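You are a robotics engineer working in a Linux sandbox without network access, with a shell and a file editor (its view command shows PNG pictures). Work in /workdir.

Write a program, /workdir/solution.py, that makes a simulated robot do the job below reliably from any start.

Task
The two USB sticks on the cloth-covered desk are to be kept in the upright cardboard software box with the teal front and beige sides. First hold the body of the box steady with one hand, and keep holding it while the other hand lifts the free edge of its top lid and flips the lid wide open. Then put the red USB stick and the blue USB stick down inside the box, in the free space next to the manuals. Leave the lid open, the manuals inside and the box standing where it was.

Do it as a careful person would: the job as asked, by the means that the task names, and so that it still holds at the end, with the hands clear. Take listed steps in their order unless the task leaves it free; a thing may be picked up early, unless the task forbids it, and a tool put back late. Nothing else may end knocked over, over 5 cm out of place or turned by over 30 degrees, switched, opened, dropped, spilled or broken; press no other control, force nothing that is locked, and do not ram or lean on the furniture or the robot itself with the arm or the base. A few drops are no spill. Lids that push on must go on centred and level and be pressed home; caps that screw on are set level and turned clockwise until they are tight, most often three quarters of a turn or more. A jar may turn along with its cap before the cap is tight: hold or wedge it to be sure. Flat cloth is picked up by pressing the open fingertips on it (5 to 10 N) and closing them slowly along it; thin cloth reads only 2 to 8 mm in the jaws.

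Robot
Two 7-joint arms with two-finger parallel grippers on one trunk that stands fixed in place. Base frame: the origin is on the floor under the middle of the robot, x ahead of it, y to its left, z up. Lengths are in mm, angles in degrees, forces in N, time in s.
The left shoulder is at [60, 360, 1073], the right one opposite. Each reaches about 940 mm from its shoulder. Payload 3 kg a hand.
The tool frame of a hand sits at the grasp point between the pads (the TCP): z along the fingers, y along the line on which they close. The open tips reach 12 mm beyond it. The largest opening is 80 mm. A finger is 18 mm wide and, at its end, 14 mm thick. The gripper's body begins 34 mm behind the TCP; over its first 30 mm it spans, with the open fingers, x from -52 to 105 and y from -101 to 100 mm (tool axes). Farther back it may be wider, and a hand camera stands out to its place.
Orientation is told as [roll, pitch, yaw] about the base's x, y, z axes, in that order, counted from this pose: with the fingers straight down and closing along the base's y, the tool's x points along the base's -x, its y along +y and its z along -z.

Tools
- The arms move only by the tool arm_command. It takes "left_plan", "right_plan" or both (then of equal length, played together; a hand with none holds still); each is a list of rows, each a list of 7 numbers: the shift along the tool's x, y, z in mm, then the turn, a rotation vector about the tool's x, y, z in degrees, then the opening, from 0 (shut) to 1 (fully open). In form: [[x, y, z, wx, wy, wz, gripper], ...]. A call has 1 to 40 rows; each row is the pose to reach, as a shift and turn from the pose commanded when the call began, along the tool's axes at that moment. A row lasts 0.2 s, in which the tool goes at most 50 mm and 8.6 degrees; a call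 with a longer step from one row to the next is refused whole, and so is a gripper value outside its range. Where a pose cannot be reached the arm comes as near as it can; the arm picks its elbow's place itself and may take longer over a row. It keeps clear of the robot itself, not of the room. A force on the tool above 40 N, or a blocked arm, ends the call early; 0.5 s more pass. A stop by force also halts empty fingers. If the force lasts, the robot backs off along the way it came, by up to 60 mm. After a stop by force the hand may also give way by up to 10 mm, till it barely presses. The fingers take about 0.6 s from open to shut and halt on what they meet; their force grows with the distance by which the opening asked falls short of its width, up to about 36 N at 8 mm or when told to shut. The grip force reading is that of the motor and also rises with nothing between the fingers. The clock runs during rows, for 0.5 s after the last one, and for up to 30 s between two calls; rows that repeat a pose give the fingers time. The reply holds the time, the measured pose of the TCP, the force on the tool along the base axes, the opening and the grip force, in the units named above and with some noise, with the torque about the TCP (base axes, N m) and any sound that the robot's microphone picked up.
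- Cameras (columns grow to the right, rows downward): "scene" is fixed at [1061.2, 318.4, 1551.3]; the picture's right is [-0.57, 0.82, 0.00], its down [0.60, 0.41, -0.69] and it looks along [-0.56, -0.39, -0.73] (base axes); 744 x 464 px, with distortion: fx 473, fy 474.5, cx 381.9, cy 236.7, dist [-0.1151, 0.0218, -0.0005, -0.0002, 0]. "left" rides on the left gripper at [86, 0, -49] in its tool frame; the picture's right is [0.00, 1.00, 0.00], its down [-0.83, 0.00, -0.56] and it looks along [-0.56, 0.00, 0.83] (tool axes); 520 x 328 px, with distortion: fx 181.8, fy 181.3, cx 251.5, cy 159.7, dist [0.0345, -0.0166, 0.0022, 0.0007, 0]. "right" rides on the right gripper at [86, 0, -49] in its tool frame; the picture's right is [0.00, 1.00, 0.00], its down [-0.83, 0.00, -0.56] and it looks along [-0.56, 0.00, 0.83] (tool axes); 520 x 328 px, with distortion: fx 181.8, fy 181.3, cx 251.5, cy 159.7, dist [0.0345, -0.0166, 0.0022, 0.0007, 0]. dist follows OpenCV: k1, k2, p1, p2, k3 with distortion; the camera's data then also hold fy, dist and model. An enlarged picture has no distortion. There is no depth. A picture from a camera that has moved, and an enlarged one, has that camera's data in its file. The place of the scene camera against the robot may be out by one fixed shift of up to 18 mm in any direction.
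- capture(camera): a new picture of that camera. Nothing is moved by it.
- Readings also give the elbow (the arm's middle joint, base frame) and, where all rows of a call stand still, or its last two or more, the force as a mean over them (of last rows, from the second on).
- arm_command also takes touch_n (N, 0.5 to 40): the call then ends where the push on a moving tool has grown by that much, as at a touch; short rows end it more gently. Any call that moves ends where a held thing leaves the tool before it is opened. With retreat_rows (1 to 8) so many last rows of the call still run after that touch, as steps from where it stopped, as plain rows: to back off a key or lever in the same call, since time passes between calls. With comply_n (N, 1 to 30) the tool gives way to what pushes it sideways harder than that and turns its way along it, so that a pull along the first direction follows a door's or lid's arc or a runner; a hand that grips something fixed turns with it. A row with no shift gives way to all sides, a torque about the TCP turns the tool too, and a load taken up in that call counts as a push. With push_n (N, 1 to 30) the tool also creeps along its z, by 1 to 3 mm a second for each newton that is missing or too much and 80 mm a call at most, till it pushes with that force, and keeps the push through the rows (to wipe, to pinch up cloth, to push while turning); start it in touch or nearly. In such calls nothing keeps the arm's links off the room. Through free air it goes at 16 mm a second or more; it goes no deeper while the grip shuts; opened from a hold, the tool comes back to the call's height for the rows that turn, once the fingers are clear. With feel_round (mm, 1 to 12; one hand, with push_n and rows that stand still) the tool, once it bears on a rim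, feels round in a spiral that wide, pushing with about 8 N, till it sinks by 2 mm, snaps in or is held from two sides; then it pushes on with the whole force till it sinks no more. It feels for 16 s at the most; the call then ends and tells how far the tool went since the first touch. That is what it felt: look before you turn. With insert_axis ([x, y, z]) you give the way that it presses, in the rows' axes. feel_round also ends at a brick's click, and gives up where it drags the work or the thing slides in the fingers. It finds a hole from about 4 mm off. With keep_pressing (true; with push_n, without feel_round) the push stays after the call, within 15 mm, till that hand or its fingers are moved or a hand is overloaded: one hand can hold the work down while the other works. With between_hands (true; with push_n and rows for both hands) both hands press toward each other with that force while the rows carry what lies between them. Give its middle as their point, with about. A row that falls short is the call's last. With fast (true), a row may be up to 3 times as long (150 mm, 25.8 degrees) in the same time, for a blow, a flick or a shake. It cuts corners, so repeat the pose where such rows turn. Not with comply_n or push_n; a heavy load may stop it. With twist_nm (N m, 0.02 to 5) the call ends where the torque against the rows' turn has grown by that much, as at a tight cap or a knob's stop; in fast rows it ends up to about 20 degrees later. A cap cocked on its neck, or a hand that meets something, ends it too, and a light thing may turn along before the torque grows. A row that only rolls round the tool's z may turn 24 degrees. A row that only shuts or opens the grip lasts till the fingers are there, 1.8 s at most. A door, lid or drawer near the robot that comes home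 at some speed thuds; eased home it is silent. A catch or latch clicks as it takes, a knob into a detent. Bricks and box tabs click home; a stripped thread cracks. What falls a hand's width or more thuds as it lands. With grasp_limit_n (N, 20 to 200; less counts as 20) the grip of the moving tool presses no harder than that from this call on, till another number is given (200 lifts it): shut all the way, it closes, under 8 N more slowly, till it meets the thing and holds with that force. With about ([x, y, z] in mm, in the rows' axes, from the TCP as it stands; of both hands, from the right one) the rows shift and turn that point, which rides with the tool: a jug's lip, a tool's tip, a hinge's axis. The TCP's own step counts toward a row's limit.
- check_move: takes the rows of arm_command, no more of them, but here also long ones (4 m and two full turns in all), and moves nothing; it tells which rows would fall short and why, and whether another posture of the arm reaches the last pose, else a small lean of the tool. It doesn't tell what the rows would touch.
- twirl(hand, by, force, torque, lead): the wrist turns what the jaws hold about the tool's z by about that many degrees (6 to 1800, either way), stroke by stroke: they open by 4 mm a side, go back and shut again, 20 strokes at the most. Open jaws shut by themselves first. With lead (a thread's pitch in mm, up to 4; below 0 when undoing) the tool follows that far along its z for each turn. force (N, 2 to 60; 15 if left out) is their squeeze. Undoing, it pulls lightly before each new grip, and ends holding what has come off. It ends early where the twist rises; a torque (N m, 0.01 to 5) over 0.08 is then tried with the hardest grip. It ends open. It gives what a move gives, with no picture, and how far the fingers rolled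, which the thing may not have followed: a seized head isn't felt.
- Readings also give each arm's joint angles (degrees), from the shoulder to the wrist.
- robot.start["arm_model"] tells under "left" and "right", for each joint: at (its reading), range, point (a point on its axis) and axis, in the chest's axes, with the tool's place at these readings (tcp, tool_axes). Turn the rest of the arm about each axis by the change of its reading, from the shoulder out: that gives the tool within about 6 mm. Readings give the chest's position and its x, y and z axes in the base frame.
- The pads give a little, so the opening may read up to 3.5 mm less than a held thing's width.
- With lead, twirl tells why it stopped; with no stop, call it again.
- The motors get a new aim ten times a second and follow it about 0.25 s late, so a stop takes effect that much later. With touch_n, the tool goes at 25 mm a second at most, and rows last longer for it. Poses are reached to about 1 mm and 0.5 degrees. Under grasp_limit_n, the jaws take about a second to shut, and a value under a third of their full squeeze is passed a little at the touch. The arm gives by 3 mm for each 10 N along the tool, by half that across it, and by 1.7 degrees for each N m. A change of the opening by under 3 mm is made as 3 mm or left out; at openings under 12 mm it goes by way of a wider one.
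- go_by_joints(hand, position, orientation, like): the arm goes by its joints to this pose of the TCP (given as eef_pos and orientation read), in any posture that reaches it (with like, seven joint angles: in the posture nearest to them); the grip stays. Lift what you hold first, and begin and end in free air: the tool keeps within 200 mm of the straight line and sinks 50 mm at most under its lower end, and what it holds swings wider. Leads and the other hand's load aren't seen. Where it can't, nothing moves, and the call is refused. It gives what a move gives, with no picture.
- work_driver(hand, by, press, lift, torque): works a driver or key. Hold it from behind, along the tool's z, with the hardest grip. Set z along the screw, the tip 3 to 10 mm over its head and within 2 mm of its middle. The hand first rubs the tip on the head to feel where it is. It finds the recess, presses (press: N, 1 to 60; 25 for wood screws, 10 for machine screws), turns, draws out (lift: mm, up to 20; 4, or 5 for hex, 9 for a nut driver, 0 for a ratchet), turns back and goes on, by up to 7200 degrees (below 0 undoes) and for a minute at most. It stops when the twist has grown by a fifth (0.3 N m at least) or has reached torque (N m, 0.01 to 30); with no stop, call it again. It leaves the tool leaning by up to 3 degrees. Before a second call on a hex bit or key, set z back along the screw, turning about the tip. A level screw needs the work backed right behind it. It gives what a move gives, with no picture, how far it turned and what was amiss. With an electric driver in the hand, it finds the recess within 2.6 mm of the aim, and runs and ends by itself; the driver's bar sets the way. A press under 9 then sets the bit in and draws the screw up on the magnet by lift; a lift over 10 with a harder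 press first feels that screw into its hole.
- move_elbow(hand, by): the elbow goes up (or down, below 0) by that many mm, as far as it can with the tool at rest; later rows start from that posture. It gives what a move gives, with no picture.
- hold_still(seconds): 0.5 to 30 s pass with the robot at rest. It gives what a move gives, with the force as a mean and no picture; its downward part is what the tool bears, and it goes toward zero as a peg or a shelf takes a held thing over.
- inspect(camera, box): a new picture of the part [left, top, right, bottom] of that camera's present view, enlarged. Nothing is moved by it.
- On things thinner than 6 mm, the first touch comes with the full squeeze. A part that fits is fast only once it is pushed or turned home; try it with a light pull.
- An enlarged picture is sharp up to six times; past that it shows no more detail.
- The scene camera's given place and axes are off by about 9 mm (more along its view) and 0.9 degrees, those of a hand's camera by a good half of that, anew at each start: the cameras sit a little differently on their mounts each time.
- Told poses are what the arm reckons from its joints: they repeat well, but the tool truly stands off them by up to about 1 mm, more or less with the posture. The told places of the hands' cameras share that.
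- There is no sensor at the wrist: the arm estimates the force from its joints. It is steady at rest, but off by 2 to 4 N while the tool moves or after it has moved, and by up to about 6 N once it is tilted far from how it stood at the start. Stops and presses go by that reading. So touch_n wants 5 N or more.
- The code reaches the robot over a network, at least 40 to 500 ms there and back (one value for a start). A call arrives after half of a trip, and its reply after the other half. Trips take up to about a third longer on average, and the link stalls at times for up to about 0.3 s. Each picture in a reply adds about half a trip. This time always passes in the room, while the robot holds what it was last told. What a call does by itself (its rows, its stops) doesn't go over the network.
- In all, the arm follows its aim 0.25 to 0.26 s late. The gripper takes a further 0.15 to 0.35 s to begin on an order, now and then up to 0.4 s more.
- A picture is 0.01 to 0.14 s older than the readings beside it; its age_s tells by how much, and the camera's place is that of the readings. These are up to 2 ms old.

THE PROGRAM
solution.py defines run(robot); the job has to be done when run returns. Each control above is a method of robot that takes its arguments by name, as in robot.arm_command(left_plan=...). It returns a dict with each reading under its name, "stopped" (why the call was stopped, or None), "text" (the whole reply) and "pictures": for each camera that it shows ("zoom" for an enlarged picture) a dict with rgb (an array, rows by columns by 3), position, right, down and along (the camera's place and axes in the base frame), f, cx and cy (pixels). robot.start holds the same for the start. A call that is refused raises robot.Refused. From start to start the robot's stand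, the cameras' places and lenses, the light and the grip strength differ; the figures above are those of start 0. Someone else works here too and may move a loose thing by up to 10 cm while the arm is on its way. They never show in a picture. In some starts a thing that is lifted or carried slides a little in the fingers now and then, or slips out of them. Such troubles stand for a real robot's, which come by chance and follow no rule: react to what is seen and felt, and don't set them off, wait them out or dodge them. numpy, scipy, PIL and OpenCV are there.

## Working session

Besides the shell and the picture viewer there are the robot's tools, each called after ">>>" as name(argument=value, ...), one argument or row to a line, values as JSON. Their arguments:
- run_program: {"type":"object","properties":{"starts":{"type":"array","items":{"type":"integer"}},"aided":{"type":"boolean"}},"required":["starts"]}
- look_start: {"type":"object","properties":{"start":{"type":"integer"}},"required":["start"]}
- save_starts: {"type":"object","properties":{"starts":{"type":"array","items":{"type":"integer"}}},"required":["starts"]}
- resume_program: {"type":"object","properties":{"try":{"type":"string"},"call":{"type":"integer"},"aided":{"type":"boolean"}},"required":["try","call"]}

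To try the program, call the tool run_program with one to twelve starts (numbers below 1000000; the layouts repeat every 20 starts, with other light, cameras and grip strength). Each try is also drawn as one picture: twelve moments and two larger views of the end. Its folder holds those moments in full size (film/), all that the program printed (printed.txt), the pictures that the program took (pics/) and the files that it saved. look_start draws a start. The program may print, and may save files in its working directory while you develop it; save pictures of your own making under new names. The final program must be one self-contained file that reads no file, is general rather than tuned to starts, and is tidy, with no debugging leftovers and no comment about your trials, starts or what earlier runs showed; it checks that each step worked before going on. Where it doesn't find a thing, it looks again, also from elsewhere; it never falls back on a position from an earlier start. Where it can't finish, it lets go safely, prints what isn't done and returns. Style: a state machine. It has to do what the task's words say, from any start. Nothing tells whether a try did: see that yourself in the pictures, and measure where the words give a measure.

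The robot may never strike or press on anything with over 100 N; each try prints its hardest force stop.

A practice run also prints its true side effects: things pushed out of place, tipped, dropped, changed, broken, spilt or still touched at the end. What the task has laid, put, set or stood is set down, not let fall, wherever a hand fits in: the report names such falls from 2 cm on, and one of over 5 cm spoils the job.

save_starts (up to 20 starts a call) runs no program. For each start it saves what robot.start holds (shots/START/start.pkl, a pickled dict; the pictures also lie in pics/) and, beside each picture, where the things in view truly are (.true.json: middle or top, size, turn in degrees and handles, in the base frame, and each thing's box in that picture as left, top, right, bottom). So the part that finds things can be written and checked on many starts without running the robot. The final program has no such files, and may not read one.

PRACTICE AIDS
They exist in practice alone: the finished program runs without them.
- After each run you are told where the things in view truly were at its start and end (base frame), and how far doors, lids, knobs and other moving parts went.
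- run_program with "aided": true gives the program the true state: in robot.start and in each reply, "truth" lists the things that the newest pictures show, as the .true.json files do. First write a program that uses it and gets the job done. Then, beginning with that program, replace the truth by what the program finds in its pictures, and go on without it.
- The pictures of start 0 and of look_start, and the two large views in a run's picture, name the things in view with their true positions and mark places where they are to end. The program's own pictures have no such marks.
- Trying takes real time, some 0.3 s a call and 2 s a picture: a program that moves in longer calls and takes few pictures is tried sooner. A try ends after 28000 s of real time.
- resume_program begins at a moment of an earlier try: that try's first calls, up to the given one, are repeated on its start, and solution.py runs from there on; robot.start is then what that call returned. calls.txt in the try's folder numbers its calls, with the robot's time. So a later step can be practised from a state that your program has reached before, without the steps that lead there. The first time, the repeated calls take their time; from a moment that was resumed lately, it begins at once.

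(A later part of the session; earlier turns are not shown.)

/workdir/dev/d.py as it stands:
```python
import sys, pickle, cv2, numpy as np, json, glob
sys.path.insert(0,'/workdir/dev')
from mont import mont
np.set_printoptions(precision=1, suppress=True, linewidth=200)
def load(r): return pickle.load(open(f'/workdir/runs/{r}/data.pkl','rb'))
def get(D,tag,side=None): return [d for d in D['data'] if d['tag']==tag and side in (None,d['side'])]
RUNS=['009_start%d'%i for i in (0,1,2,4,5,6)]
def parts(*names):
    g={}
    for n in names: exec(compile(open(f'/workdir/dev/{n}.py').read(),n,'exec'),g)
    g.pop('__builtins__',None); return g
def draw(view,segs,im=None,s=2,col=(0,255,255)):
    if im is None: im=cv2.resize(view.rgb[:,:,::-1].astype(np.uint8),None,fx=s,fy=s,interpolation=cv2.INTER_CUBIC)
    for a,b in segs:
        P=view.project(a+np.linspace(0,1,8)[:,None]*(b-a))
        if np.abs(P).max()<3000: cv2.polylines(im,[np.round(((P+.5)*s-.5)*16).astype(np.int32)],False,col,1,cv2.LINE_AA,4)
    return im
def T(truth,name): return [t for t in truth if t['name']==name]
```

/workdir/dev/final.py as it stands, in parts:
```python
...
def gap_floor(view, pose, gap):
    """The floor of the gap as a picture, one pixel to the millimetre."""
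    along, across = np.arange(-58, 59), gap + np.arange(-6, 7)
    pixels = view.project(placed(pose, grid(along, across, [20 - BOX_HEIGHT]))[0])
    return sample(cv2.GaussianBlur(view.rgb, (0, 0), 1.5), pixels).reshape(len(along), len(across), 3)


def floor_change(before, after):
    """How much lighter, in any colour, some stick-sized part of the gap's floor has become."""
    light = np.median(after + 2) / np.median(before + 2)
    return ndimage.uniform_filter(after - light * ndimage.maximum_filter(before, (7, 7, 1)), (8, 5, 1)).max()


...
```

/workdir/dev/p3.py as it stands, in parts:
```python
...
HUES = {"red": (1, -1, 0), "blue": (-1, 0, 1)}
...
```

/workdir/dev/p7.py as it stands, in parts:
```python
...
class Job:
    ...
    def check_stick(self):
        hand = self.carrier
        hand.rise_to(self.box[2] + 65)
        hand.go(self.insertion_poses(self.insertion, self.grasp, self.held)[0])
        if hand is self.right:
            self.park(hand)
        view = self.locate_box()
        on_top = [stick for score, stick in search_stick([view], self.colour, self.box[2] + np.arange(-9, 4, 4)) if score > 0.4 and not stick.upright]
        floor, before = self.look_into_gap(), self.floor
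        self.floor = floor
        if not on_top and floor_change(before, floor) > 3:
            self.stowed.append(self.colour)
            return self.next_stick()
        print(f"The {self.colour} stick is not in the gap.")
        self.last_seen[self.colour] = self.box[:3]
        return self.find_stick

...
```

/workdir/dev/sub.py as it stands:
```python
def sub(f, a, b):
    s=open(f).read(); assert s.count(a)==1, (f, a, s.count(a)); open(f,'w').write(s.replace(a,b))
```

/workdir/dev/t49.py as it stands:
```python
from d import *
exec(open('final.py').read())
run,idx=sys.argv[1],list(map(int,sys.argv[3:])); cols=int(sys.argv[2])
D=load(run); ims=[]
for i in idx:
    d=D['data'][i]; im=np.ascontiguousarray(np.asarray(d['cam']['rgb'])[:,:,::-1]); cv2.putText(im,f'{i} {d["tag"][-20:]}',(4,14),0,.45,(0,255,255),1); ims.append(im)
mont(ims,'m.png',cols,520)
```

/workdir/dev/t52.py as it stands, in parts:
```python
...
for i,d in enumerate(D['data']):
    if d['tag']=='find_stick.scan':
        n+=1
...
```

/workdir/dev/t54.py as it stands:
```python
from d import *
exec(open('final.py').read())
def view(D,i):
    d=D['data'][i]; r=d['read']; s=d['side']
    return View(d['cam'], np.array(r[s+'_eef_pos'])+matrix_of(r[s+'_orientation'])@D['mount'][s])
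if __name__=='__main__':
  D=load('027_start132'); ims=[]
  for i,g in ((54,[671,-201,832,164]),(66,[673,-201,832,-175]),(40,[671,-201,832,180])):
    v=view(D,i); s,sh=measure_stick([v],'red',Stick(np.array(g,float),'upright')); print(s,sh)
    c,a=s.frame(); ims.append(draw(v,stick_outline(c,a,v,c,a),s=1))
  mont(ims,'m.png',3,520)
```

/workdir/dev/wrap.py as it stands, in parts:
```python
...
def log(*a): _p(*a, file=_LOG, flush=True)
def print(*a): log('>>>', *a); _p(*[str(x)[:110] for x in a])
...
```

>>> run_program(
  starts=[132,134,135,136],
)

```text
start 132: the program ran to its end; ended at 629 s after 429 calls; force stops 0; side effects: none; picture: runs/028_start132/film.png
truly, at the start (base frame, mm): software box middle [650.0, -239.0, 868.0], turned 180.0 degrees; software box lid middle [650.0, -239.0, 937.0], turned to -0.0 degrees (shut 0.0, open 170.0); usb stick middle [815.0, 0.0, 755.0], turned -90.0 degrees; usb stick middle [575.0, 180.0, 755.0], turned -90.0 degrees
truly, at the end (base frame, mm): software box middle [650.0, -239.0, 868.0], turned 180.0 degrees; software box lid middle [650.0, -296.0, 945.0], turned to 163.7 degrees (shut 0.0, open 170.0); usb stick middle [673.0, -254.0, 831.0], turned 180.0 degrees; usb stick middle [621.0, -259.0, 831.0], turned -4.0 degrees; right mouse button middle [663.0, 44.0, 774.0], slid to -0.0 (shut 0.0, open 1.0); computer mouse middle [627.0, 56.0, 770.0], turned -85.0 degrees; left mouse button middle [660.0, 74.0, 774.0], slid to -0.0 (shut 0.0, open 1.0); manual middle [650.0, -222.0, 867.0], turned 179.0 degrees; mouse mat middle [613.0, 32.0, 751.0], turned -90.0 degrees; manual middle [650.0, -239.0, 867.0], turned 179.0 degrees; handbook cover middle [661.0, -220.0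, 799.0], turned to -0.0 degrees (shut 0.0, open 175.0); handbook middle [660.0, -220.0, 787.0], turned -91.0 degrees; course book cover middle [660.0, -221.0, 775.0], turned to -0.0 degrees (shut 0.0, open 175.0); course book middle [660.0, -221.0, 762.0], turned -91.0 degrees; mouse cord middle [794.0, 108.0, 753.0]; keypad enter key middle [645.0, 247.0, 759.0], slid to -0.0 (shut 0.0, open 2.0)
truly, parts that move: software box lid turns from 0 (shut) to 170 (open) degrees: -0 at the start, -0 to 163.7 on the way, 163.7 at the end; handbook cover turns from 0 (shut) to 175 (open) degrees: -0 at the start, -0 to -0 on the way, -0 at the end; right mouse button slides from 0 (shut) to 1 (open) mm: -0 at the start, -0 to -0 on the way, -0 at the end; scroll wheel turns from 0 (shut) to 360 (open) degrees: -0 at the start, -0 to -0 on the way, -0 at the end; left mouse button slides from 0 (shut) to 1 (open) mm: -0 at the start, -0 to -0 on the way, -0 at the end; keypad enter key slides from 0 (shut) to 2 (open) mm: -0 at the start, -0 to -0 on the way, -0 at the end; keypad dot key slides from 0 (shut) to 2 (open) mm: -0 at the start, -0 to -0 on the way, -0 at the end; keypad plus key slides from 0 (shut) to 2 (open) mm: -0 at the start, -0 to -0 on the way, -0 at the end
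plan [809.   0. 755.  -0.] flat left 0 28 8 0 10 
pick: the red stick is no longer where it was
plan [826. -94. 755.  -1.] flat right 0 12 -8 0 10 [809.   0. 755.  -0.]
plan [811.  -2. 755.  -9.] flat left 0 28 0 0 10 
carry: stopped in row 12 (left hand): the held thing left the tool; the commanded pose is now the measured one
plan [745. -48. 758.  42.] flat left 0 20 0 0 -10 [809.   0. 758.  -0.]
shift: stopped in row 27 (left hand): the held thing left the tool; the commanded pose is now the measured one
plan [805.   1. 755.   0.] flat left 0 28 12 0 10 
DROP insert [12. 65. 64.]
insert: dropped
The red stick is not in the gap.
plan [ 660. -147.  806.   90.] flat left 2 40 0 0 10 
plan [569. 181. 755.  -0.] flat left 0 28 0 0 10 
DROP insert [-24.  53.  66.]
insert: dropped
The blue stick is not in the gap.
plan [ 620. -165.  805.  -84.] flat left 2 -20 0 0 10 
The blue stick has slid in the fingers.
put_back: stopped in row 8 (left hand): the held thing left the tool; the commanded pose is now the measured o
plan [598.  -8. 759. -46.] flat left 0 28 0 0 10 
pick: the fingertips did not come down beside the stick
plan [598.  -8. 761. -46.] flat left 2 28 -8 0 10 
Done: the lid is open and both sticks are in the box.
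t 628.6

start 134: the program ran to its end; ended at 671 s after 594 calls; force stops 0; side effects: none; picture: runs/028_start134/film.png
truly, at the start (base frame, mm): software box middle [650.0, -239.0, 868.0], turned 180.0 degrees; software box lid middle [650.0, -239.0, 937.0], turned to -0.0 degrees (shut 0.0, open 170.0); usb stick middle [815.0, 0.0, 755.0], turned -90.0 degrees; usb stick middle [575.0, 180.0, 755.0], turned -90.0 degrees; left mouse button middle [660.0, 74.0, 774.0], slid to -0.0 (shut 0.0, open 1.0); computer mouse middle [627.0, 55.0, 770.0], turned -84.0 degrees; right mouse button middle [663.0, 44.0, 774.0], slid to -0.0 (shut 0.0, open 1.0); mouse mat middle [613.0, 32.0, 751.0], turned -90.0 degrees
truly, at the end (base frame, mm): software box middle [650.0, -240.0, 868.0], turned -180.0 degrees; software box lid middle [650.0, -296.0, 945.0], turned to 163.7 degrees (shut 0.0, open 170.0); usb stick middle [617.0, -197.0, 827.0], turned 0.0 degrees; right mouse button middle [663.0, 44.0, 774.0], slid to -0.0 (shut 0.0, open 1.0); left mouse button middle [660.0, 74.0, 774.0], slid to -0.0 (shut 0.0, open 1.0); computer mouse middle [627.0, 55.0, 770.0], turned -84.0 degrees; manual middle [650.0, -223.0, 867.0], turned -180.0 degrees; mouse mat middle [613.0, 32.0, 751.0], turned -90.0 degrees; manual middle [650.0, -240.0, 867.0], turned -180.0 degrees; handbook cover middle [661.0, -220.0, 799.0], turned to -0.0 degrees (shut 0.0, open 175.0); handbook middle [660.0, -220.0, 787.0], turned -91.0 degrees; course book cover middle [660.0, -221.0, 775.0], turned to -0.0 degrees (shut 0.0, open 175.0); mouse cord middle [794.0, 109.0, 753.0]; course book middle [660.0, -221.0, 762.0], turned -91.0 degrees; keypad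 enter key middle [645.0, 247.0, 759.0], slid to -0.0 (shut 0.0, open 2.0); keypad plus key middle [673.0, 248.0, 762.0], slid to -0.0 (shut 0.0, open 2.0)
truly, parts that move: software box lid turns from 0 (shut) to 170 (open) degrees: -0 at the start, -0 to 163.7 on the way, 163.7 at the end; left mouse button slides from 0 (shut) to 1 (open) mm: -0 at the start, -0 to -0 on the way, -0 at the end; right mouse button slides from 0 (shut) to 1 (open) mm: -0 at the start, -0 to -0 on the way, -0 at the end; handbook cover turns from 0 (shut) to 175 (open) degrees: -0 at the start, -0 to -0 on the way, -0 at the end; lid release key slides from 0 (shut) to 2 (open) mm: -0 at the start, -0 to -0 on the way, -0 at the end; keypad enter key slides from 0 (shut) to 2 (open) mm: -0 at the start, -0 to -0 on the way, -0 at the end; keypad dot key slides from 0 (shut) to 2 (open) mm: -0 at the start, -0 to -0 on the way, -0 at the end; keypad plus key slides from 0 (shut) to 2 (open) mm: -0 at the start, -0 to -0 on the way, -0 at the end
plan [808.   0. 753.   0.] flat left 0 28 8 0 10 
DROP insert [-1. 74. 65.]
insert: dropped
The red stick is not in the gap.
find_stick: the red stick did not stay where it was
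find_stick: the red stick did not stay where it was
find_stick: the red stick did not stay where it was
find_stick: the red stick did not stay where it was
find_stick: the red stick did not stay where it was
plan [ 649. -177.  833.    0.] upright left 1 -30 0 0 2 
plan [569. 181. 753.   0.] flat left 0 28 0 0 10 
pick: the blue stick is no longer where it was
plan [549. 240. 753.  36.] flat left 0 28 0 0 10 
DROP insert [-32.  54.  66.]
insert: dropped
The blue stick is not in the gap.
find_stick: the blue stick did not stay where it was
find_stick: the blue stick did not stay where it was
find_stick: the blue stick did not stay where it was
find_stick: the blue stick did not stay where it was
find_stick: the blue stick did not stay where it was
find_stick: the blue stick did not stay where it was
find_stick: the blue stick did not stay where it was
find_stick: the blue stick did not stay where it was
find_stick: the blue stick did not stay where it was
find_stick: the blue stick did not stay where it was
find_stick: the blue stick did not stay where it was
find_stick: the blue stick did not stay where it was
find_stick: the blue stick did not stay where it was
find_stick: the blue stick did not stay where it was
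find_stick: the blue stick did not stay where it was
find_stick: the blue stick did not stay where it was
find_stick: the blue stick did not stay where it was
find_stick: the blue stick did not stay where it was
find_stick: given up
Not done: put the blue stick in the box
t 671.0

start 135: the program ran to its end; ended at 180 s after 122 calls; force stops 0; side effects: none; picture: runs/028_start135/film.png
truly, at the start (base frame, mm): software box middle [650.0, -239.0, 868.0], turned 180.0 degrees; software box lid middle [650.0, -239.0, 937.0], turned to -0.0 degrees (shut 0.0, open 170.0); usb stick middle [815.0, 0.0, 755.0], turned -90.0 degrees; usb stick middle [575.0, 180.0, 755.0], turned -90.0 degrees; left mouse button middle [660.0, 74.0, 774.0], slid to -0.0 (shut 0.0, open 1.0); computer mouse middle [627.0, 55.0, 770.0], turned -84.0 degrees; right mouse button middle [663.0, 44.0, 774.0], slid to -0.0 (shut 0.0, open 1.0); mouse mat middle [613.0, 32.0, 751.0], turned -90.0 degrees; keypad enter key middle [645.0, 247.0, 759.0], slid to -0.0 (shut 0.0, open 2.0); keypad plus key middle [673.0, 248.0, 762.0], slid to -0.0 (shut 0.0, open 2.0); keypad dot key middle [634.0, 265.0, 759.0], slid to -0.0 (shut 0.0, open 2.0); keypad minus key middle [692.0, 249.0, 764.0], slid to -0.0 (shut 0.0, open 2.0); keypad three key middle [653.0, 266.0, 760.0], slid to -0.0 (shut 0.0, open 2.0); keypad six key middle [672.0, 267.0, 762.0], slid to -0.0 (shut 0.0, open 2.0); keypad star key middle [710.0, 250.0, 765.0], slid to -0.0 (shut 0.0, open 2.0); keypad nine key middle [691.0, 268.0, 764.0], slid to -0.0 (shut 0.0, open 2.0)
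truly, at the end (base frame, mm): software box middle [650.0, -239.0, 868.0], turned 180.0 degrees; software box lid middle [650.0, -296.0, 946.0], turned to 162.7 degrees (shut 0.0, open 170.0); usb stick middle [660.0, -187.0, 827.0], turned 0.0 degrees; usb stick middle [605.0, -186.0, 827.0], turned 0.0 degrees; right mouse button middle [663.0, 44.0, 774.0], slid to -0.0 (shut 0.0, open 1.0); computer mouse middle [627.0, 55.0, 770.0], turned -84.0 degrees; left mouse button middle [660.0, 74.0, 774.0], slid to -0.0 (shut 0.0, open 1.0); mouse mat middle [613.0, 32.0, 751.0], turned -90.0 degrees; manual middle [650.0, -223.0, 867.0], turned 180.0 degrees; manual middle [650.0, -239.0, 867.0], turned 180.0 degrees; handbook cover middle [661.0, -220.0, 799.0], turned to -0.0 degrees (shut 0.0, open 175.0); handbook middle [660.0, -220.0, 787.0], turned -91.0 degrees; course book cover middle [660.0, -221.0, 775.0], turned to -0.0 degrees (shut 0.0, open 175.0); course book middle [660.0, -221.0, 762.0], turned -91.0 degrees; mouse cord middle [794.0, 108.0, 753.0]; keypad enter key middle [645.0, 247.0, 759.0], slid to -0.0 (shut 0.0, open 2.0)
truly, parts that move: software box lid turns from 0 (shut) to 170 (open) degrees: -0 at the start, -0 to 162.7 on the way, 162.7 at the end; left mouse button slides from 0 (shut) to 1 (open) mm: -0 at the start, -0 to -0 on the way, -0 at the end; right mouse button slides from 0 (shut) to 1 (open) mm: -0 at the start, -0 to -0 on the way, -0 at the end; keypad enter key slides from 0 (shut) to 2 (open) mm: -0 at the start, -0 to -0 on the way, -0 at the end; keypad plus key slides from 0 (shut) to 2 (open) mm: -0 at the start, -0 to -0 on the way, -0 at the end; keypad dot key slides from 0 (shut) to 2 (open) mm: -0 at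 the start, -0 to -0 on the way, -0 at the end; keypad minus key slides from 0 (shut) to 2 (open) mm: -0 at the start, -0 to -0 on the way, -0 at the end; keypad three key slides from 0 (shut) to 2 (open) mm: -0 at the start, -0 to -0 on the way, -0 at the end
plan [810.   1. 751.   0.] flat left 0 28 -8 0 10 
DROP insert [12. 66. 65.]
insert: dropped
plan [569. 181. 756.   0.] flat left 0 28 0 0 10 
DROP insert [-46.  63.  64.]
insert: dropped
Done: the lid is open and both sticks are in the box.
t 180.4

start 136: the program ran to its end; ended at 1070 s after 740 calls; force stops 0; side effects: mouse right was pressed out of turn; picture: runs/028_start136/film.png
truly, at the start (base frame, mm): software box middle [650.0, -239.0, 868.0], turned 180.0 degrees; software box lid middle [650.0, -239.0, 937.0], turned to -0.0 degrees (shut 0.0, open 170.0); usb stick middle [815.0, 0.0, 755.0], turned -90.0 degrees; usb stick middle [575.0, 180.0, 755.0], turned -90.0 degrees; handbook cover middle [661.0, -220.0, 799.0], turned to -0.0 degrees (shut 0.0, open 175.0); handbook middle [660.0, -220.0, 787.0], turned -91.0 degrees; course book cover middle [660.0, -221.0, 775.0], turned to -0.0 degrees (shut 0.0, open 175.0); course book middle [660.0, -221.0, 762.0], turned -91.0 degrees
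truly, at the end (base frame, mm): software box middle [652.0, -242.0, 868.0], turned -179.0 degrees; software box lid middle [653.0, -299.0, 945.0], turned to 164.1 degrees (shut 0.0, open 170.0); usb stick middle [610.0, -259.0, 829.0], turned 2.0 degrees; usb stick middle [686.0, -262.0, 813.0], turned -150.0 degrees; computer mouse middle [616.0, 60.0, 770.0], turned -82.0 degrees; right mouse button middle [653.0, 50.0, 774.0], slid to -0.0 (shut 0.0, open 1.0); mouse mat middle [613.0, 32.0, 751.0], turned -90.0 degrees; left mouse button middle [649.0, 80.0, 774.0], slid to -0.0 (shut 0.0, open 1.0); manual middle [652.0, -225.0, 867.0], turned -179.0 degrees; manual middle [652.0, -242.0, 867.0], turned -179.0 degrees; handbook cover middle [663.0, -222.0, 799.0], turned to -0.0 degrees (shut 0.0, open 175.0); handbook middle [662.0, -222.0, 787.0], turned -90.0 degrees; course book cover middle [660.0, -221.0, 775.0], turned to -0.0 degrees (shut 0.0, open 175.0); course book middle [660.0, -221.0, 762.0], turned -91.0 degrees; mouse cord middle [790.0, 111.0, 753.0]; keypad enter key middle [645.0, 247.0, 759.0], slid to -0.0 (shut 0.0, open 2.0)
truly, parts that move: software box lid turns from 0 (shut) to 170 (open) degrees: -0 at the start, -0 to 164.1 on the way, 164.1 at the end; handbook cover turns from 0 (shut) to 175 (open) degrees: -0 at the start, -0 to -0 on the way, -0 at the end; course book cover turns from 0 (shut) to 175 (open) degrees: -0 at the start, -0 to -0 on the way, -0 at the end; right mouse button slides from 0 (shut) to 1 (open) mm: -0 at the start, -0 to 0.4 on the way, -0 at the end; left mouse button slides from 0 (shut) to 1 (open) mm: -0 at the start, -0 to -0 on the way, -0 at the end; keypad enter key slides from 0 (shut) to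 2 (open) mm: -0 at the start, -0 to -0 on the way, -0 at the end; keypad dot key slides from 0 (shut) to 2 (open) mm: -0 at the start, -0 to -0 on the way, -0 at the end; keypad plus key slides from 0 (shut) to 2 (open) mm: -0 at the start, -0 to -0 on the way, -0 at the end
plan [810.   0. 755.  -1.] flat left 0 28 0 0 10 
DROP insert [ 6. 62. 65.]
insert: dropped
The red stick is not in the gap.
plan [ 655. -189.  832.   -1.] upright left 1 -40 0 0 2 
insert: stopped in row 4 (left hand): the held thing left the tool; the commanded pose is now the measured one
plan [674. -23. 784.  -0.] upright left 0 28 0 0 2 
insert: stopped in row 5 (left hand): the held thing left the tool; the commanded pose is now the measured one
plan [529. -16. 761.  -7.] on edge left 0 28 0 0 10 
carry: stopped (left hand): the held thing left the tool; the commanded pose is now the measured one
find_stick: the red stick did not stay where it was
plan [673.  30. 773. -52.] flat left 2 20 0 0 10 
The red stick has slid in the fingers.
plan [675.  28. 772. -55.] flat left 0 28 0 0 10 
insert: the stick has slid in the fingers
The red stick has slid in the fingers.
plan [809.   0. 756.  -1.] flat left 0 28 0 0 10 
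insert: stopped in row 3 (left hand): the held thing left the tool; the commanded pose is now the measured one
plan [673. -23. 786.   0.] upright left 3 28 0 0 2 
plan [569. 180. 753.  -1.] flat left 0 28 0 0 10 
pick: the blue stick is no longer where it was
plan [493. 186. 752.   1.] flat left 0 28 0 0 10 
DROP insert [-28.  56.  65.]
insert: dropped
The blue stick is not in the gap.
plan [ 577. -200.  805.   10.] on edge left 0 28 -8 -10 18 [569. 180. 757.  -1.]
plan [571. 175. 755.  -8.] on edge left 0 28 0 0 10 
insert: the stick has slipped out
plan [524. 185. 759.  -9.] on edge left 0 28 0 0 10 
The blue stick has slid in the fingers.
plan [573. 181. 759.  -1.] on edge left 0 28 0 0 10 
The blue stick has slid in the fingers.
plan [574. 181. 757.  -2.] on edge left 0 28 0 0 10 
carry: stopped in row 3 (left hand): the held thing left the tool; the commanded pose is now the measured one
plan [551. 182. 761.  -2.] on edge left 0 28 0 0 10 
The blue stick has slid in the fingers.
plan [572. 181. 758.  -1.] on edge left 0 28 0 0 10 
The blue stick has slid in the fingers.
plan [571. 181. 757.  -2.] on edge left 0 28 0 0 10 
carry: go_by_joints was refused: it found no way there; nothing moved
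Done: the lid is open and both sticks are in the box.
t 1070.3
```

```bash
cd /workdir; grep -E "floor_change|look_into_gap|>>>|measure_box|find_gap" runs/028_start135/log.txt | cut -c1-150; grep -n -B1 -A28 "^def gap_floor" dev/p2.py | head -60; for r in runs/02[678]_start*; do echo $r $(grep -A1 floor_change $r/log.txt | awk '/floor_change/{printf "%.1f ", $2} /not in the gap/{printf "(out) "}'); done
```

```text
       measure_box [ 648.2 -238.6  938.2    0. ] 0.3s
       measure_box [ 648.4 -239.3  938.1    0. ] 0.0s
       measure_box [ 648.2 -239.1  938.    -0.2] 0.0s
       measure_box [ 648.1 -239.3  937.5   -0.1] 0.0s
       measure_box [ 648.1 -239.1  937.6   -0. ] 0.0s
       measure_box [ 648.3 -239.2  936.8   -0.1] 0.0s
       find_gap -17.75 0.0s
  [10] let_go.survey_box.look_into_gap inspect right
       measure_box [ 648.3 -239.4  937.3   -0.2] 0.0s
       find_gap -17.75 0.0s
  [29] insert.survey_box.look_into_gap inspect right
>>> insert: dropped
       measure_box [ 648.1 -239.1  936.8   -0.1] 0.0s
  [31] check_stick.look_into_gap inspect right
       floor_change 3.6143894 0.0s
       measure_box [ 648.3 -239.4  936.7   -0.1] 0.0s
       find_gap -17.75 0.0s
  [44] insert.survey_box.look_into_gap inspect right
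>>> insert: dropped
       measure_box [ 648.3 -239.4  936.6   -0.1] 0.0s
  [46] check_stick.look_into_gap inspect right
       floor_change 3.4035747 0.0s
>>> Done: the lid is open and both sticks are in the box.
150-
151:def gap_floor(view, pose, gap):
152-    """The floor of the gap as a picture, one pixel to the millimetre."""
153-    along, across = np.arange(-58, 59), gap + np.arange(-6, 7)
154-    pixels = view.project(placed(pose, grid(along, across, [20 - BOX_HEIGHT]))[0])
155-    return sample(cv2.GaussianBlur(view.rgb, (0, 0), 1.5), pixels).reshape(len(along), len(across), 3)
156-
157-
158-def floor_change(before, after):
159-    """How much lighter, in any colour, some stick-sized part of the gap's floor has become."""
160-    light = np.median(after + 2) / np.median(before + 2)
161-    return ndimage.uniform_filter(after - light * ndimage.maximum_filter(before, (7, 7, 1)), (8, 5, 1)).max()
162-
163-
164-def box_points(pose, angle, gap):
165-    """Points all over the rim of the open box, the manuals and the lid."""
166-    length = np.linspace(-HALF_LENGTH, HALF_LENGTH, 29)
167-    rim = np.r_[grid(length, [-HALF_WIDTH, HALF_WIDTH], [0]), grid(length[[0, -1]], np.linspace(-HALF_WIDTH, HALF_WIDTH, 13), [0])]
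168-    manuals = grid(length, np.linspace(2 * gap + HALF_WIDTH, HALF_WIDTH, 8), [-6])
169-    lid = np.concatenate([np.linspace(*lid_corners(angle)[:2] * [0, 1, 1], 13) + x * X for x in length])
170-    return placed(pose, np.r_[rim, manuals, lid])[0]
171-
172-
runs/026_start120 46.3 8.8
runs/026_start121 26.0 13.4
runs/026_start122 18.9 26.1
runs/026_start123 17.8 11.8
runs/026_start124 20.5 11.3
runs/026_start125 22.2 20.8
runs/026_start126 28.0 12.0
runs/026_start127 14.5 15.0
runs/027_start130 0.5 (out) 48.2 0.4 (out) 32.9
runs/027_start131 0.4 (out) 13.5 0.4 (out) 27.8
runs/027_start132 1.1 (out) 0.1 (out)
runs/027_start133 -0.1 (out) 25.7
runs/028_start132 0.5 (out) 15.6 0.1 (out) 30.6
runs/028_start134 -0.2 (out) 41.6 -0.1 (out)
runs/028_start135 3.6 3.4
runs/028_start136 -0.3 (out) 18.1 0.7 (out) 43.1
```

```bash
cd /workdir/dev; cat > t55.py <<'E'
from t54 import *
rows=[]; ims=[]
for run in sorted(glob.glob('/workdir/runs/02[5678]_start*')):
    run=run.split('/')[-1]; D=load(run); prev=None; out=[]
    for i,d in enumerate(D['data']):
        if d['tag'].endswith('look_into_gap'):
            v=view(D,i); f=gap_floor(v,d['box'],-17.6)
            if d['tag'].startswith('check'): rows.append((run,i,d['colour'],prev,f))
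            prev=f
pickle.dump(rows,open('floors.pkl','wb'))
for run,i,c,a,b in rows:
    if run in('028_start135','026_start120','026_start124','027_start132'):
        im=np.hstack([a,np.full((len(a),2,3),255),b,np.full((len(a),6,3),255)])[:,:,::-1]
        ims.append(cv2.resize(np.clip(255*(im/255.)**.5,0,255).astype(np.uint8),None,fx=4,fy=4,interpolation=cv2.INTER_NEAREST)); print(run,i,c,floor_change(a,b),np.median(a),np.median(b))
cv2.imwrite('m.png',np.hstack(ims))
E
python t55.py
```

```text
026_start120 32 red 46.216915 6.2235456 7.2515206
026_start120 48 blue 9.088508 5.320751 4.3991194
026_start124 43 red 20.422993 6.521497 6.9557676
026_start124 59 blue 11.456951 6.6606894 6.427714
027_start132 31 red 1.1527073 8.255735 9.81426
027_start132 112 blue 0.1542669 8.416316 7.6889563
028_start135 31 red 3.662802 8.881583 7.964137
028_start135 46 blue 3.435295 7.9017615 7.3568463
```

View /workdir/dev/m.png

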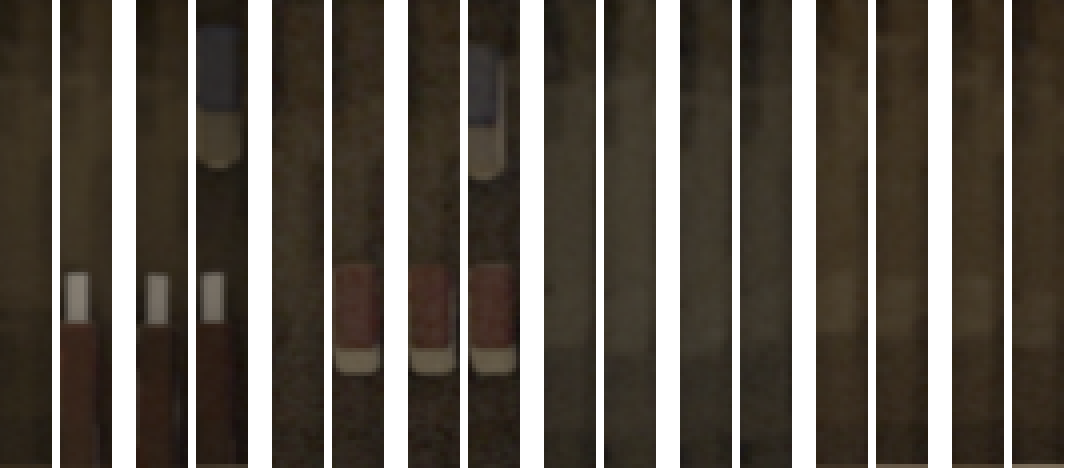

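```bash
cd /workdir/dev; cat > t56.py <<'E'
from t54 import *
rows=pickle.load(open('floors.pkl','rb'))
def m1(a,b,size=(7,4,1)):
    light=np.median(b+2)/np.median(a+2)
    return ndimage.median_filter(b-light*ndimage.maximum_filter(a,(7,7,1)),size).max()
def hue(a,b,c):
    f=lambda im: np.log(im+2)@np.float32(HUES[c])
    d=f(b)-ndimage.maximum_filter(f(a),(5,5)); d-=np.median(f(b)-f(a))
    return ndimage.median_filter(d,(7,4)).max()
for run,i,c,a,b in sorted(rows,key=lambda r: m1(r[3],r[4])):
    print(run[:3],run[-3:],i,c[0],'%.1f %.1f %.2f'%(floor_change(a,b),m1(a,b),hue(a,b,c)),end=' | ')
E
python t56.py
```

```text
028 135 46 b 3.4 -0.2 0.07 | 028 136 31 r -0.3 -0.2 0.01 | 028 134 31 r -0.2 -0.1 0.01 | 028 134 122 b -0.1 0.0 0.05 | 025 112 62 r 0.0 0.1 0.00 | 028 132 123 b 0.1 0.1 0.12 | 027 133 195 b -0.0 0.1 0.08 | 027 132 112 b 0.2 0.3 0.06 | 027 131 89 b 0.4 0.5 0.04 | 027 131 31 r 0.4 0.5 0.03 | 028 132 86 r 0.5 0.6 0.00 | 027 130 31 r 0.4 0.7 0.01 | 027 130 73 b 0.3 0.8 0.01 | 028 135 31 r 3.7 1.2 0.02 | 028 136 178 b 0.7 1.2 0.21 | 027 132 31 r 1.2 1.6 0.03 | 026 120 48 b 9.1 9.7 0.53 | 025 112 131 b 11.3 11.4 0.99 | 026 126 48 b 12.1 11.7 0.89 | 026 124 59 b 11.5 13.0 0.42 | 026 123 48 b 11.8 13.1 0.60 | 026 121 87 b 13.4 13.2 0.71 | 025 114 63 b 13.7 13.7 0.43 | 028 136 149 r 18.1 18.4 0.37 | 025 113 115 r 13.5 19.0 0.45 | 025 115 61 r 19.1 19.0 0.30 | 027 131 74 r 13.5 19.3 0.50 | 026 127 141 b 15.4 19.8 0.66 | 026 127 95 r 14.5 21.7 0.36 | 026 122 32 r 18.8 22.5 0.46 | 028 132 108 r 15.6 24.3 0.55 | 026 123 32 r 18.0 25.7 0.34 | 025 114 48 r 18.5 25.8 0.18 | 026 125 48 b 20.9 26.9 0.39 | 026 121 71 r 25.9 27.2 0.44 | 026 124 43 r 20.4 27.5 0.34 | 026 126 32 r 27.8 28.3 0.38 | 026 125 32 r 22.9 28.4 0.29 | 026 122 61 b 26.2 29.2 1.00 | 027 133 215 b 25.9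 32.2 0.85 | 025 116 136 b 24.4 32.3 0.92 | 027 131 110 b 27.6 34.3 0.46 | 027 130 94 b 33.0 35.3 1.06 | 025 116 110 r 35.2 36.1 0.31 | 028 132 168 b 30.3 38.9 0.95 | 025 112 83 r 32.2 39.0 0.30 | 025 115 76 b 45.3 45.8 0.50 | 028 134 93 r 40.9 47.5 0.43 | 028 136 280 b 43.9 50.5 0.46 | 026 120 32 r 46.2 52.4 0.39 | 027 130 58 r 48.2 55.1 0.46 | 025 113 146 b 127.9 126.6 1.50 | 
```

```bash
cd /workdir/dev; python - <<'E'
from sub import sub
sub('p2.py','ndimage.uniform_filter(after - light * ndimage.maximum_filter(before, (7, 7, 1)), (8, 5, 1)).max()','ndimage.median_filter(after - light * ndimage.maximum_filter(before, (7, 7, 1)), (7, 4, 1)).max()')
sub('p7.py','floor_change(before, floor) > 3:','floor_change(before, floor) > 4.5:')
E
cd ..; awk '/not in the gap/{c++} /did not stay/{n++} c==1&&n<2' runs/028_start134/log.txt | grep -E "search_stick|measure_stick|inspect|closely ar" | sed -E 's/ +/ /g; s/find_stick.//; s/F \[.*//' | cut -c1-170 | head -24; echo;  awk '/not in the gap/{c++} c==2' runs/028_start134/log.txt | grep -E "search_stick|measure_stick|inspect|closely ar" | sed -E 's/ +/ /g; s/find_stick.//; s/F \[.*//' | cut -c1-170 | head -26
```

```text
 search_stick [(2.29, [649, -177, 827, 178], 'upright'), (2.28, [649, -177, 827, -180], 'upright'), (1.49, [653, 277, 731, 71], 'upright')] 0.2s
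 [35] recognise inspect left
 measure_stick (Stick(pose=([ 650. , -175.8, 821.1, 179.5]), attitude='upright'), f32(0.875)) 0.1s
 search_stick [(1.84, [569, 179, 753, -178], 'flat'), (1.83, [568, 183, 749, 181], 'flat'), (1.46, [569, 173, 752, -177], 'on edge')] 0.1s
 [36] recognise inspect left
 measure_stick (Stick(pose=([ 567.2, 177.2, 757.6, -179.8]), attitude='flat'), f32(1.0)) 0.1s
 measure_stick (Stick(pose=([ 567.5, 175.6, 759.2, -179.8]), attitude='on edge'), f32(0.8888889)) 0.1s
 search_stick [(2.54, [649, -177, 830, 180], 'upright'), (2.53, [650, -177, 828, 179], 'upright'), (1.53, [652, 271, 738, 69], 'upright')] 0.2s
 [40] recognise inspect left
 measure_stick (Stick(pose=([ 649.4, -177. , 827.8, 179.7]), attitude='upright'), f32(0.9)) 0.1s
 search_stick [(2.01, [569, 179, 755, 181], 'flat'), (2.0, [569, 181, 753, 181], 'flat'), (1.55, [568, 178, 748, 184], 'on edge')] 0.1s
 [41] recognise inspect left
 measure_stick (Stick(pose=([567.3, 177.2, 757.5, 180.2]), attitude='flat'), f32(1.0)) 0.1s
 measure_stick (Stick(pose=([566.3, 186.9, 748.5, 180.3]), attitude='on edge'), f32(0.85059583)) 0.1s
t=150.7 look_closely ar l [ 538.4 -178.9 998.5] [ 0 25 140] 
 [42] look_closely inspect left
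t=152.3 look_closely ar l [522.6 -24.8 996.5] [ 0 26 140] 
 [43] look_closely inspect left
t=153.9 look_closely ar l [677.7 -10.1 997.5] [ 0 25 140] 
 [44] look_closely inspect left
 search_stick [(1.6, [649, -174, 802, -174], 'upright'), (1.43, [647, -177, 824, 180], 'upright'), (0.9, [630, -187, 888, -179], 'upright')] 0.2s
 measure_stick (Stick(pose=([ 647.6, -172. , 795.5, -180.1]), attitude='upright'), f32(0.3302027)) 2.4s
 search_stick [(2.56, [650, -177, 830, 173], 'upright'), (2.55, [650, -177, 829, -182], 'upright'), (1.58, [651, 269, 739, 66], 'upright')] 0.2s
 [48] recognise inspect left

 search_stick [(2.52, [619, -197, 827, -180], 'upright'), (2.51, [618, -197, 825, -181], 'upright'), (0.67, [618, -229, 822, -175], 'upright')] 0.1s
 [126] recognise inspect left
 measure_stick (Stick(pose=([ 618.3, -196.1, 820.9, -180.2]), attitude='upright'), f32(0.875)) 0.0s
 search_stick [(1.88, [618, -196, 836, 188], 'upright'), (0.58, [641, -217, 677, 174], 'flat'), (0.54, [620, -201, 812, 167], 'on edge')] 0.1s
 [130] recognise inspect left
 measure_stick (Stick(pose=([ 619. , -197.9, 824.4, 179.7]), attitude='upright'), f32(0.9201323)) 0.1s
t=406.9 look_closely ar l [ 505. -176.2 998.1] [ 0 25 139] 
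 [131] look_closely inspect left
t=408.6 look_closely ar l [493.6 -21.1 997.2] [ 0 25 139] 
 [132] look_closely inspect left
t=410.2 look_closely ar l [648.8 -11.8 998. ] [ 0 25 139] 
 [133] look_closely inspect left
 search_stick [(1.48, [613, -195, 807, 46], 'upright'), (0.89, [589, -203, 908, -173], 'upright'), (0.86, [642, -148, 902, -130], 'upright')] 0.2s
 measure_stick (Stick(pose=([ 614.9, -195.3, 804.7, 14.4]), attitude='upright'), f32(0.27616754)) 2.5s
 search_stick [(1.88, [617, -196, 835, 176], 'upright'), (0.64, [617, -225, 820, 173], 'upright'), (0.55, [620, -201, 809, 170], 'on edge')] 0.1s
 [137] recognise inspect left
 measure_stick (Stick(pose=([ 619.4, -197.8, 824. , 179.7]), attitude='upright'), f32(0.9176712)) 0.1s
t=421.1 look_closely ar l [ 505.3 -176.7 998.4] [ 0 25 139] 
 [138] look_closely inspect left
t=422.8 look_closely ar l [494.8 -21.5 997.3] [ 0 25 139] 
 [139] look_closely inspect left
t=424.4 look_closely ar l [649.6 -11.2 997.5] [ 0 25 139] 
 [140] look_closely inspect left
 search_stick [(1.52, [613, -196, 806, -133], 'upright'), (0.89, [589, -203, 902, -169], 'upright'), (0.88, [654, -187, 716, -180], 'on edge')] 0.2s
 measure_stick (Stick(pose=([ 616.9, -194.5, 792.4, -163.6]), attitude='upright'), f32(0.27069515)) 2.6s
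 search_stick [(1.86, [617, -195, 837, 187], 'upright'), (0.6, [641, -215, 675, 177], 'flat'), (0.58, [617, -224, 822, -187], 'upright')] 0.1s
```

```bash
cd /workdir/dev; python t49.py 028_start134 3 42 43 44 131 132 133
```

```text
(no output)
```

View /workdir/dev/m.png

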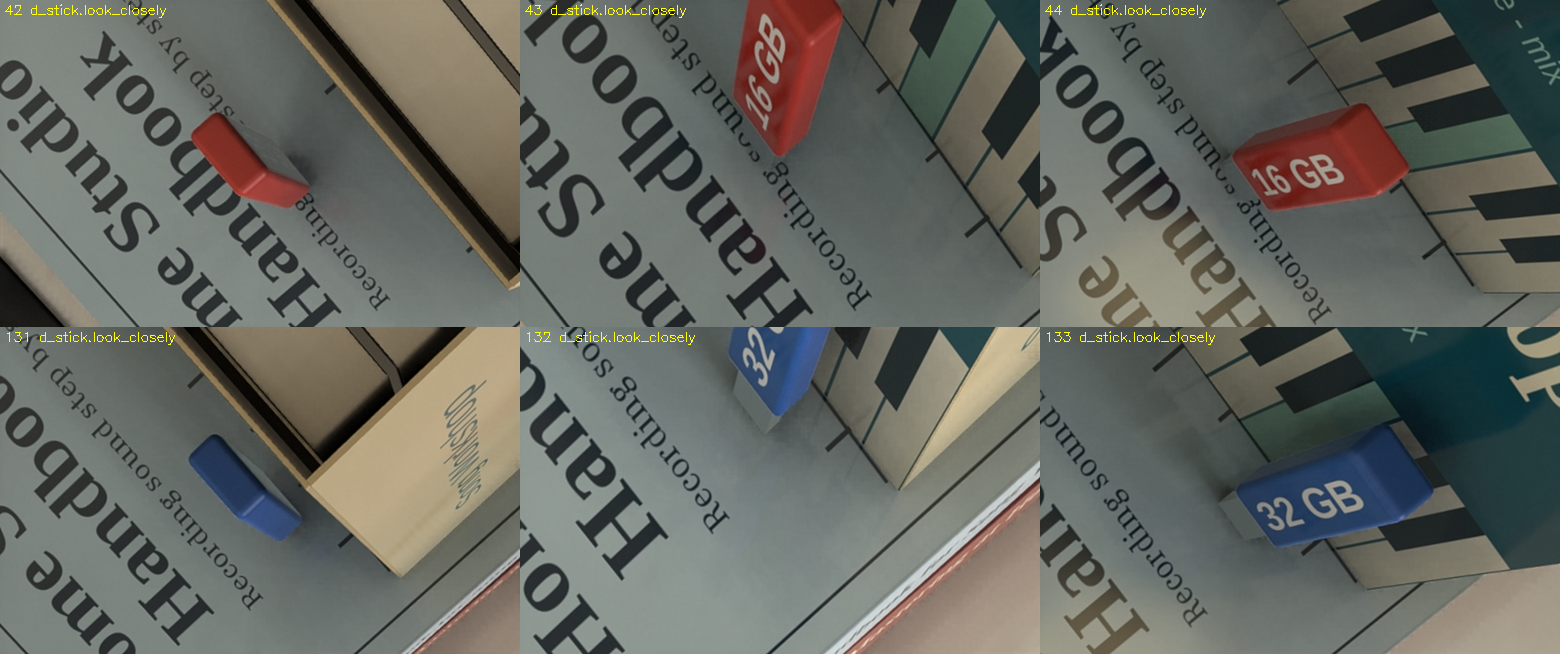

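```bash
cd /workdir; grep -n -A28 "PLAN Stick(pose=array(\[67[35]\.[0-9 ], *[23][0-9]\." runs/028_start136/log.txt | grep -vE "CHECK|travel|scan|search_stick" | sed -E 's/ +/ /g; s/e \[[^]]*\]//' | cut -c1-170 | head -48; grep -n -i "click\|thud" runs/028_start136/log.txt | sed -E 's/ +/ /g; s/F \[.*(click|thud)/\1/' | cut -c1-120
```

```text
348: PLAN Stick(pose=array([673.4, 29.9, 773.3, -51.8]), attitude='flat') Grasp(side='left', quarter=2, tilt=20, skew=0, roll=0, behind=10) [ 24.3 50.7 12.8 50.7 -16. 98.
351-t=320.5 pick ar l [679.8 22.4 852.4] [ 0 20 -52] F [0 0 1] o 35.2  
352- [99] pick inspect left
353- measure_stick (Stick(pose=([672.5, 31.4, 779.1, -52.8]), attitude='flat'), f32(0.9)) 0.6s
354-t=323.2 pick ar l [678.4 22.8 813.8] [ 0 20 -53] F [0 1 2] o 35.2  
355- [100] pick inspect left
356- measure_stick (Stick(pose=([673.3, 30.3, 777.1, -52.7]), attitude='flat'), f32(0.9)) 0.5s
357-t=325.2 pick ar l [679.1 22.4 798.8] [ 0 20 -53] F [0 1 2] o 35.2  
358-t=329.5 pick ar l [679.4 22.6 780.3] [ 0 20 -53] F [0 1 2] o 35.2  
359-t=332.1 pick ar l [679.4 22.6 780.3] [ 0 20 -53] F [0 1 2] o 18.0  
360-t=333.2 carry ar l [679.7 22.7 842.1] [ 0 20 -53] F [0 1 0] o 18.0  
361- [101] carry.sits_well inspect left
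362- measure_held (array([7. , 0.5, 8.4]), np.float64(165.7)) 1.3s
363->>> The red stick has slid in the fingers.
365-t=335.7 put_back.bring ar l [680.3 21.7 856.6] [ 0 20 -52] F [1 1 1] o 18.0  
366-t=337.3 put_back ar l [678.3 22.4 830.3] [ 0 20 -53] F [0 1 1] o 18.0  
367-t=345.2 put_back.set_down ar l [679.5 22.5 780.4] [ 0 20 -53] F [0 1 2] o 18.0  STOP stopped in row 37 (left hand): the force on the tool changed by as much as was as
368-t=347.7 put_back.set_down ar l [679.5 22.6 780.4] [ 0 20 -53] F [0 1 2] o 35.2  
369-t=349.1 put_back.set_down ar l [679.2 22. 809.7] [ 0 20 -53] F [0 1 1] o 35.2  
--
396: PLAN Stick(pose=array([675.2, 27.9, 772.2, -55.3]), attitude='flat') Grasp(side='left', quarter=0, tilt=28, skew=0, roll=0, behind=10) [ -36.9 49.8 72.2 108.3 -54.3 
399-t=376.2 pick ar l [669.6 36.6 850.9] [ 0 28 125] F [ 0 -1 1] o 35.2  
400- [111] pick inspect left
401- measure_stick (Stick(pose=([675.2, 28.5, 775.9, -53.6]), attitude='flat'), f32(0.9583333)) 0.1s
402-t=378.6 pick ar l [669.7 36.5 811.6] [ 0 28 126] F [0 0 0] o 35.2  
403- [112] pick inspect left
404- measure_stick (Stick(pose=([675.1, 28.1, 776.6, -53.9]), attitude='flat'), f32(0.88461536)) 0.1s
405-t=379.9 pick ar l [669.4 35.9 798.5] [ 0 28 126] F [-1 -1 1] o 35.2  
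406-t=384.2 pick ar l [668.9 36.4 780.9] [ 0 28 126] F [2 0 3] o 35.2  click
407-t=386.8 pick ar l [669. 36.5 780.8] [ 0 28 126] F [1 0 1] o 19.2  
408-t=387.9 pick ar l [663.8 42.9 784.4] [ 0 28 126] F [ 0 -1 1] o 19.2  
409-t=389.1 carry ar l [664. 42.9 841.3] [ 0 28 126] F [0 0 0] o 19.2  
410- [113] carry.sits_well inspect left
411- measure_held (array([ 9.3, -0.1, 10.1]), np.float64(28.0)) 0.1s
413-t=394.6 carry.bring ar l [674.6 -17.5 895.7] [ 0 -62 -90] F [1 1 0] o 19.2  
414-t=397.1 insert.survey_box.locate_box.view_from_above ar r [ 644.7 -257.3 1107.5] [ 0 0 -180] F [-1 2 1] o 80.0  
415- [114] insert.survey_box.locate_box.view_from_above inspect right
416- measure_box [ 650. -239.9 938.1 0. ] 0.0s
417- find_gap -17.5 0.0s
418- [115] insert.survey_box.look_into_gap inspect right
419-t=399.7 insert.park go r [ 520.4 -559.2 1199.3] [ 0 0 -180] F [0 0 0] o 80.0  
420-t=402.8 insert ar l [ 676.3 -252.8 1007.7] [ 0 -62 -90] F [1 0 1] o 19.2  
421- [116] insert.sits_well inspect left
422- measure_held (array([ 7. , 0.4, 13.1]), np.float64(62.1)) 1.3s
423->>> insert: the stick has slid in the fingers
424- [117] carry.sits_well inspect left
109:t=114.2 insert ar l [ 656.4 -178.2 1003. ] [ 0 -62 -90] thud
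237:t=225.1 insert ar l [569.2 -22. 978.8] [ 0 28 -180] thud
281:t=268.3 carry.bring.travel go l [ 561.8 -23. 1001.5] [ 0 -62 0] thud
406:t=384.2 pick ar l [668.9 36.4 780.9] [ 0 28 126] click
540:t=534.0 insert ar l [ 624.9 -256.5 965.1] [ 0 29 90] thud
638:t=622.1 insert ar l [ 621.2 -184.5 1003.1] [ 0 -62 -90] thud
745:t=752.4 carry.bring.travel go l [556.4 175.8 997.2] [ 0 28 172] thud
```

```bash
cd /workdir/dev; python t49.py 028_start136 3 95 96 99 100 111 112
```

```text
(no output)
```

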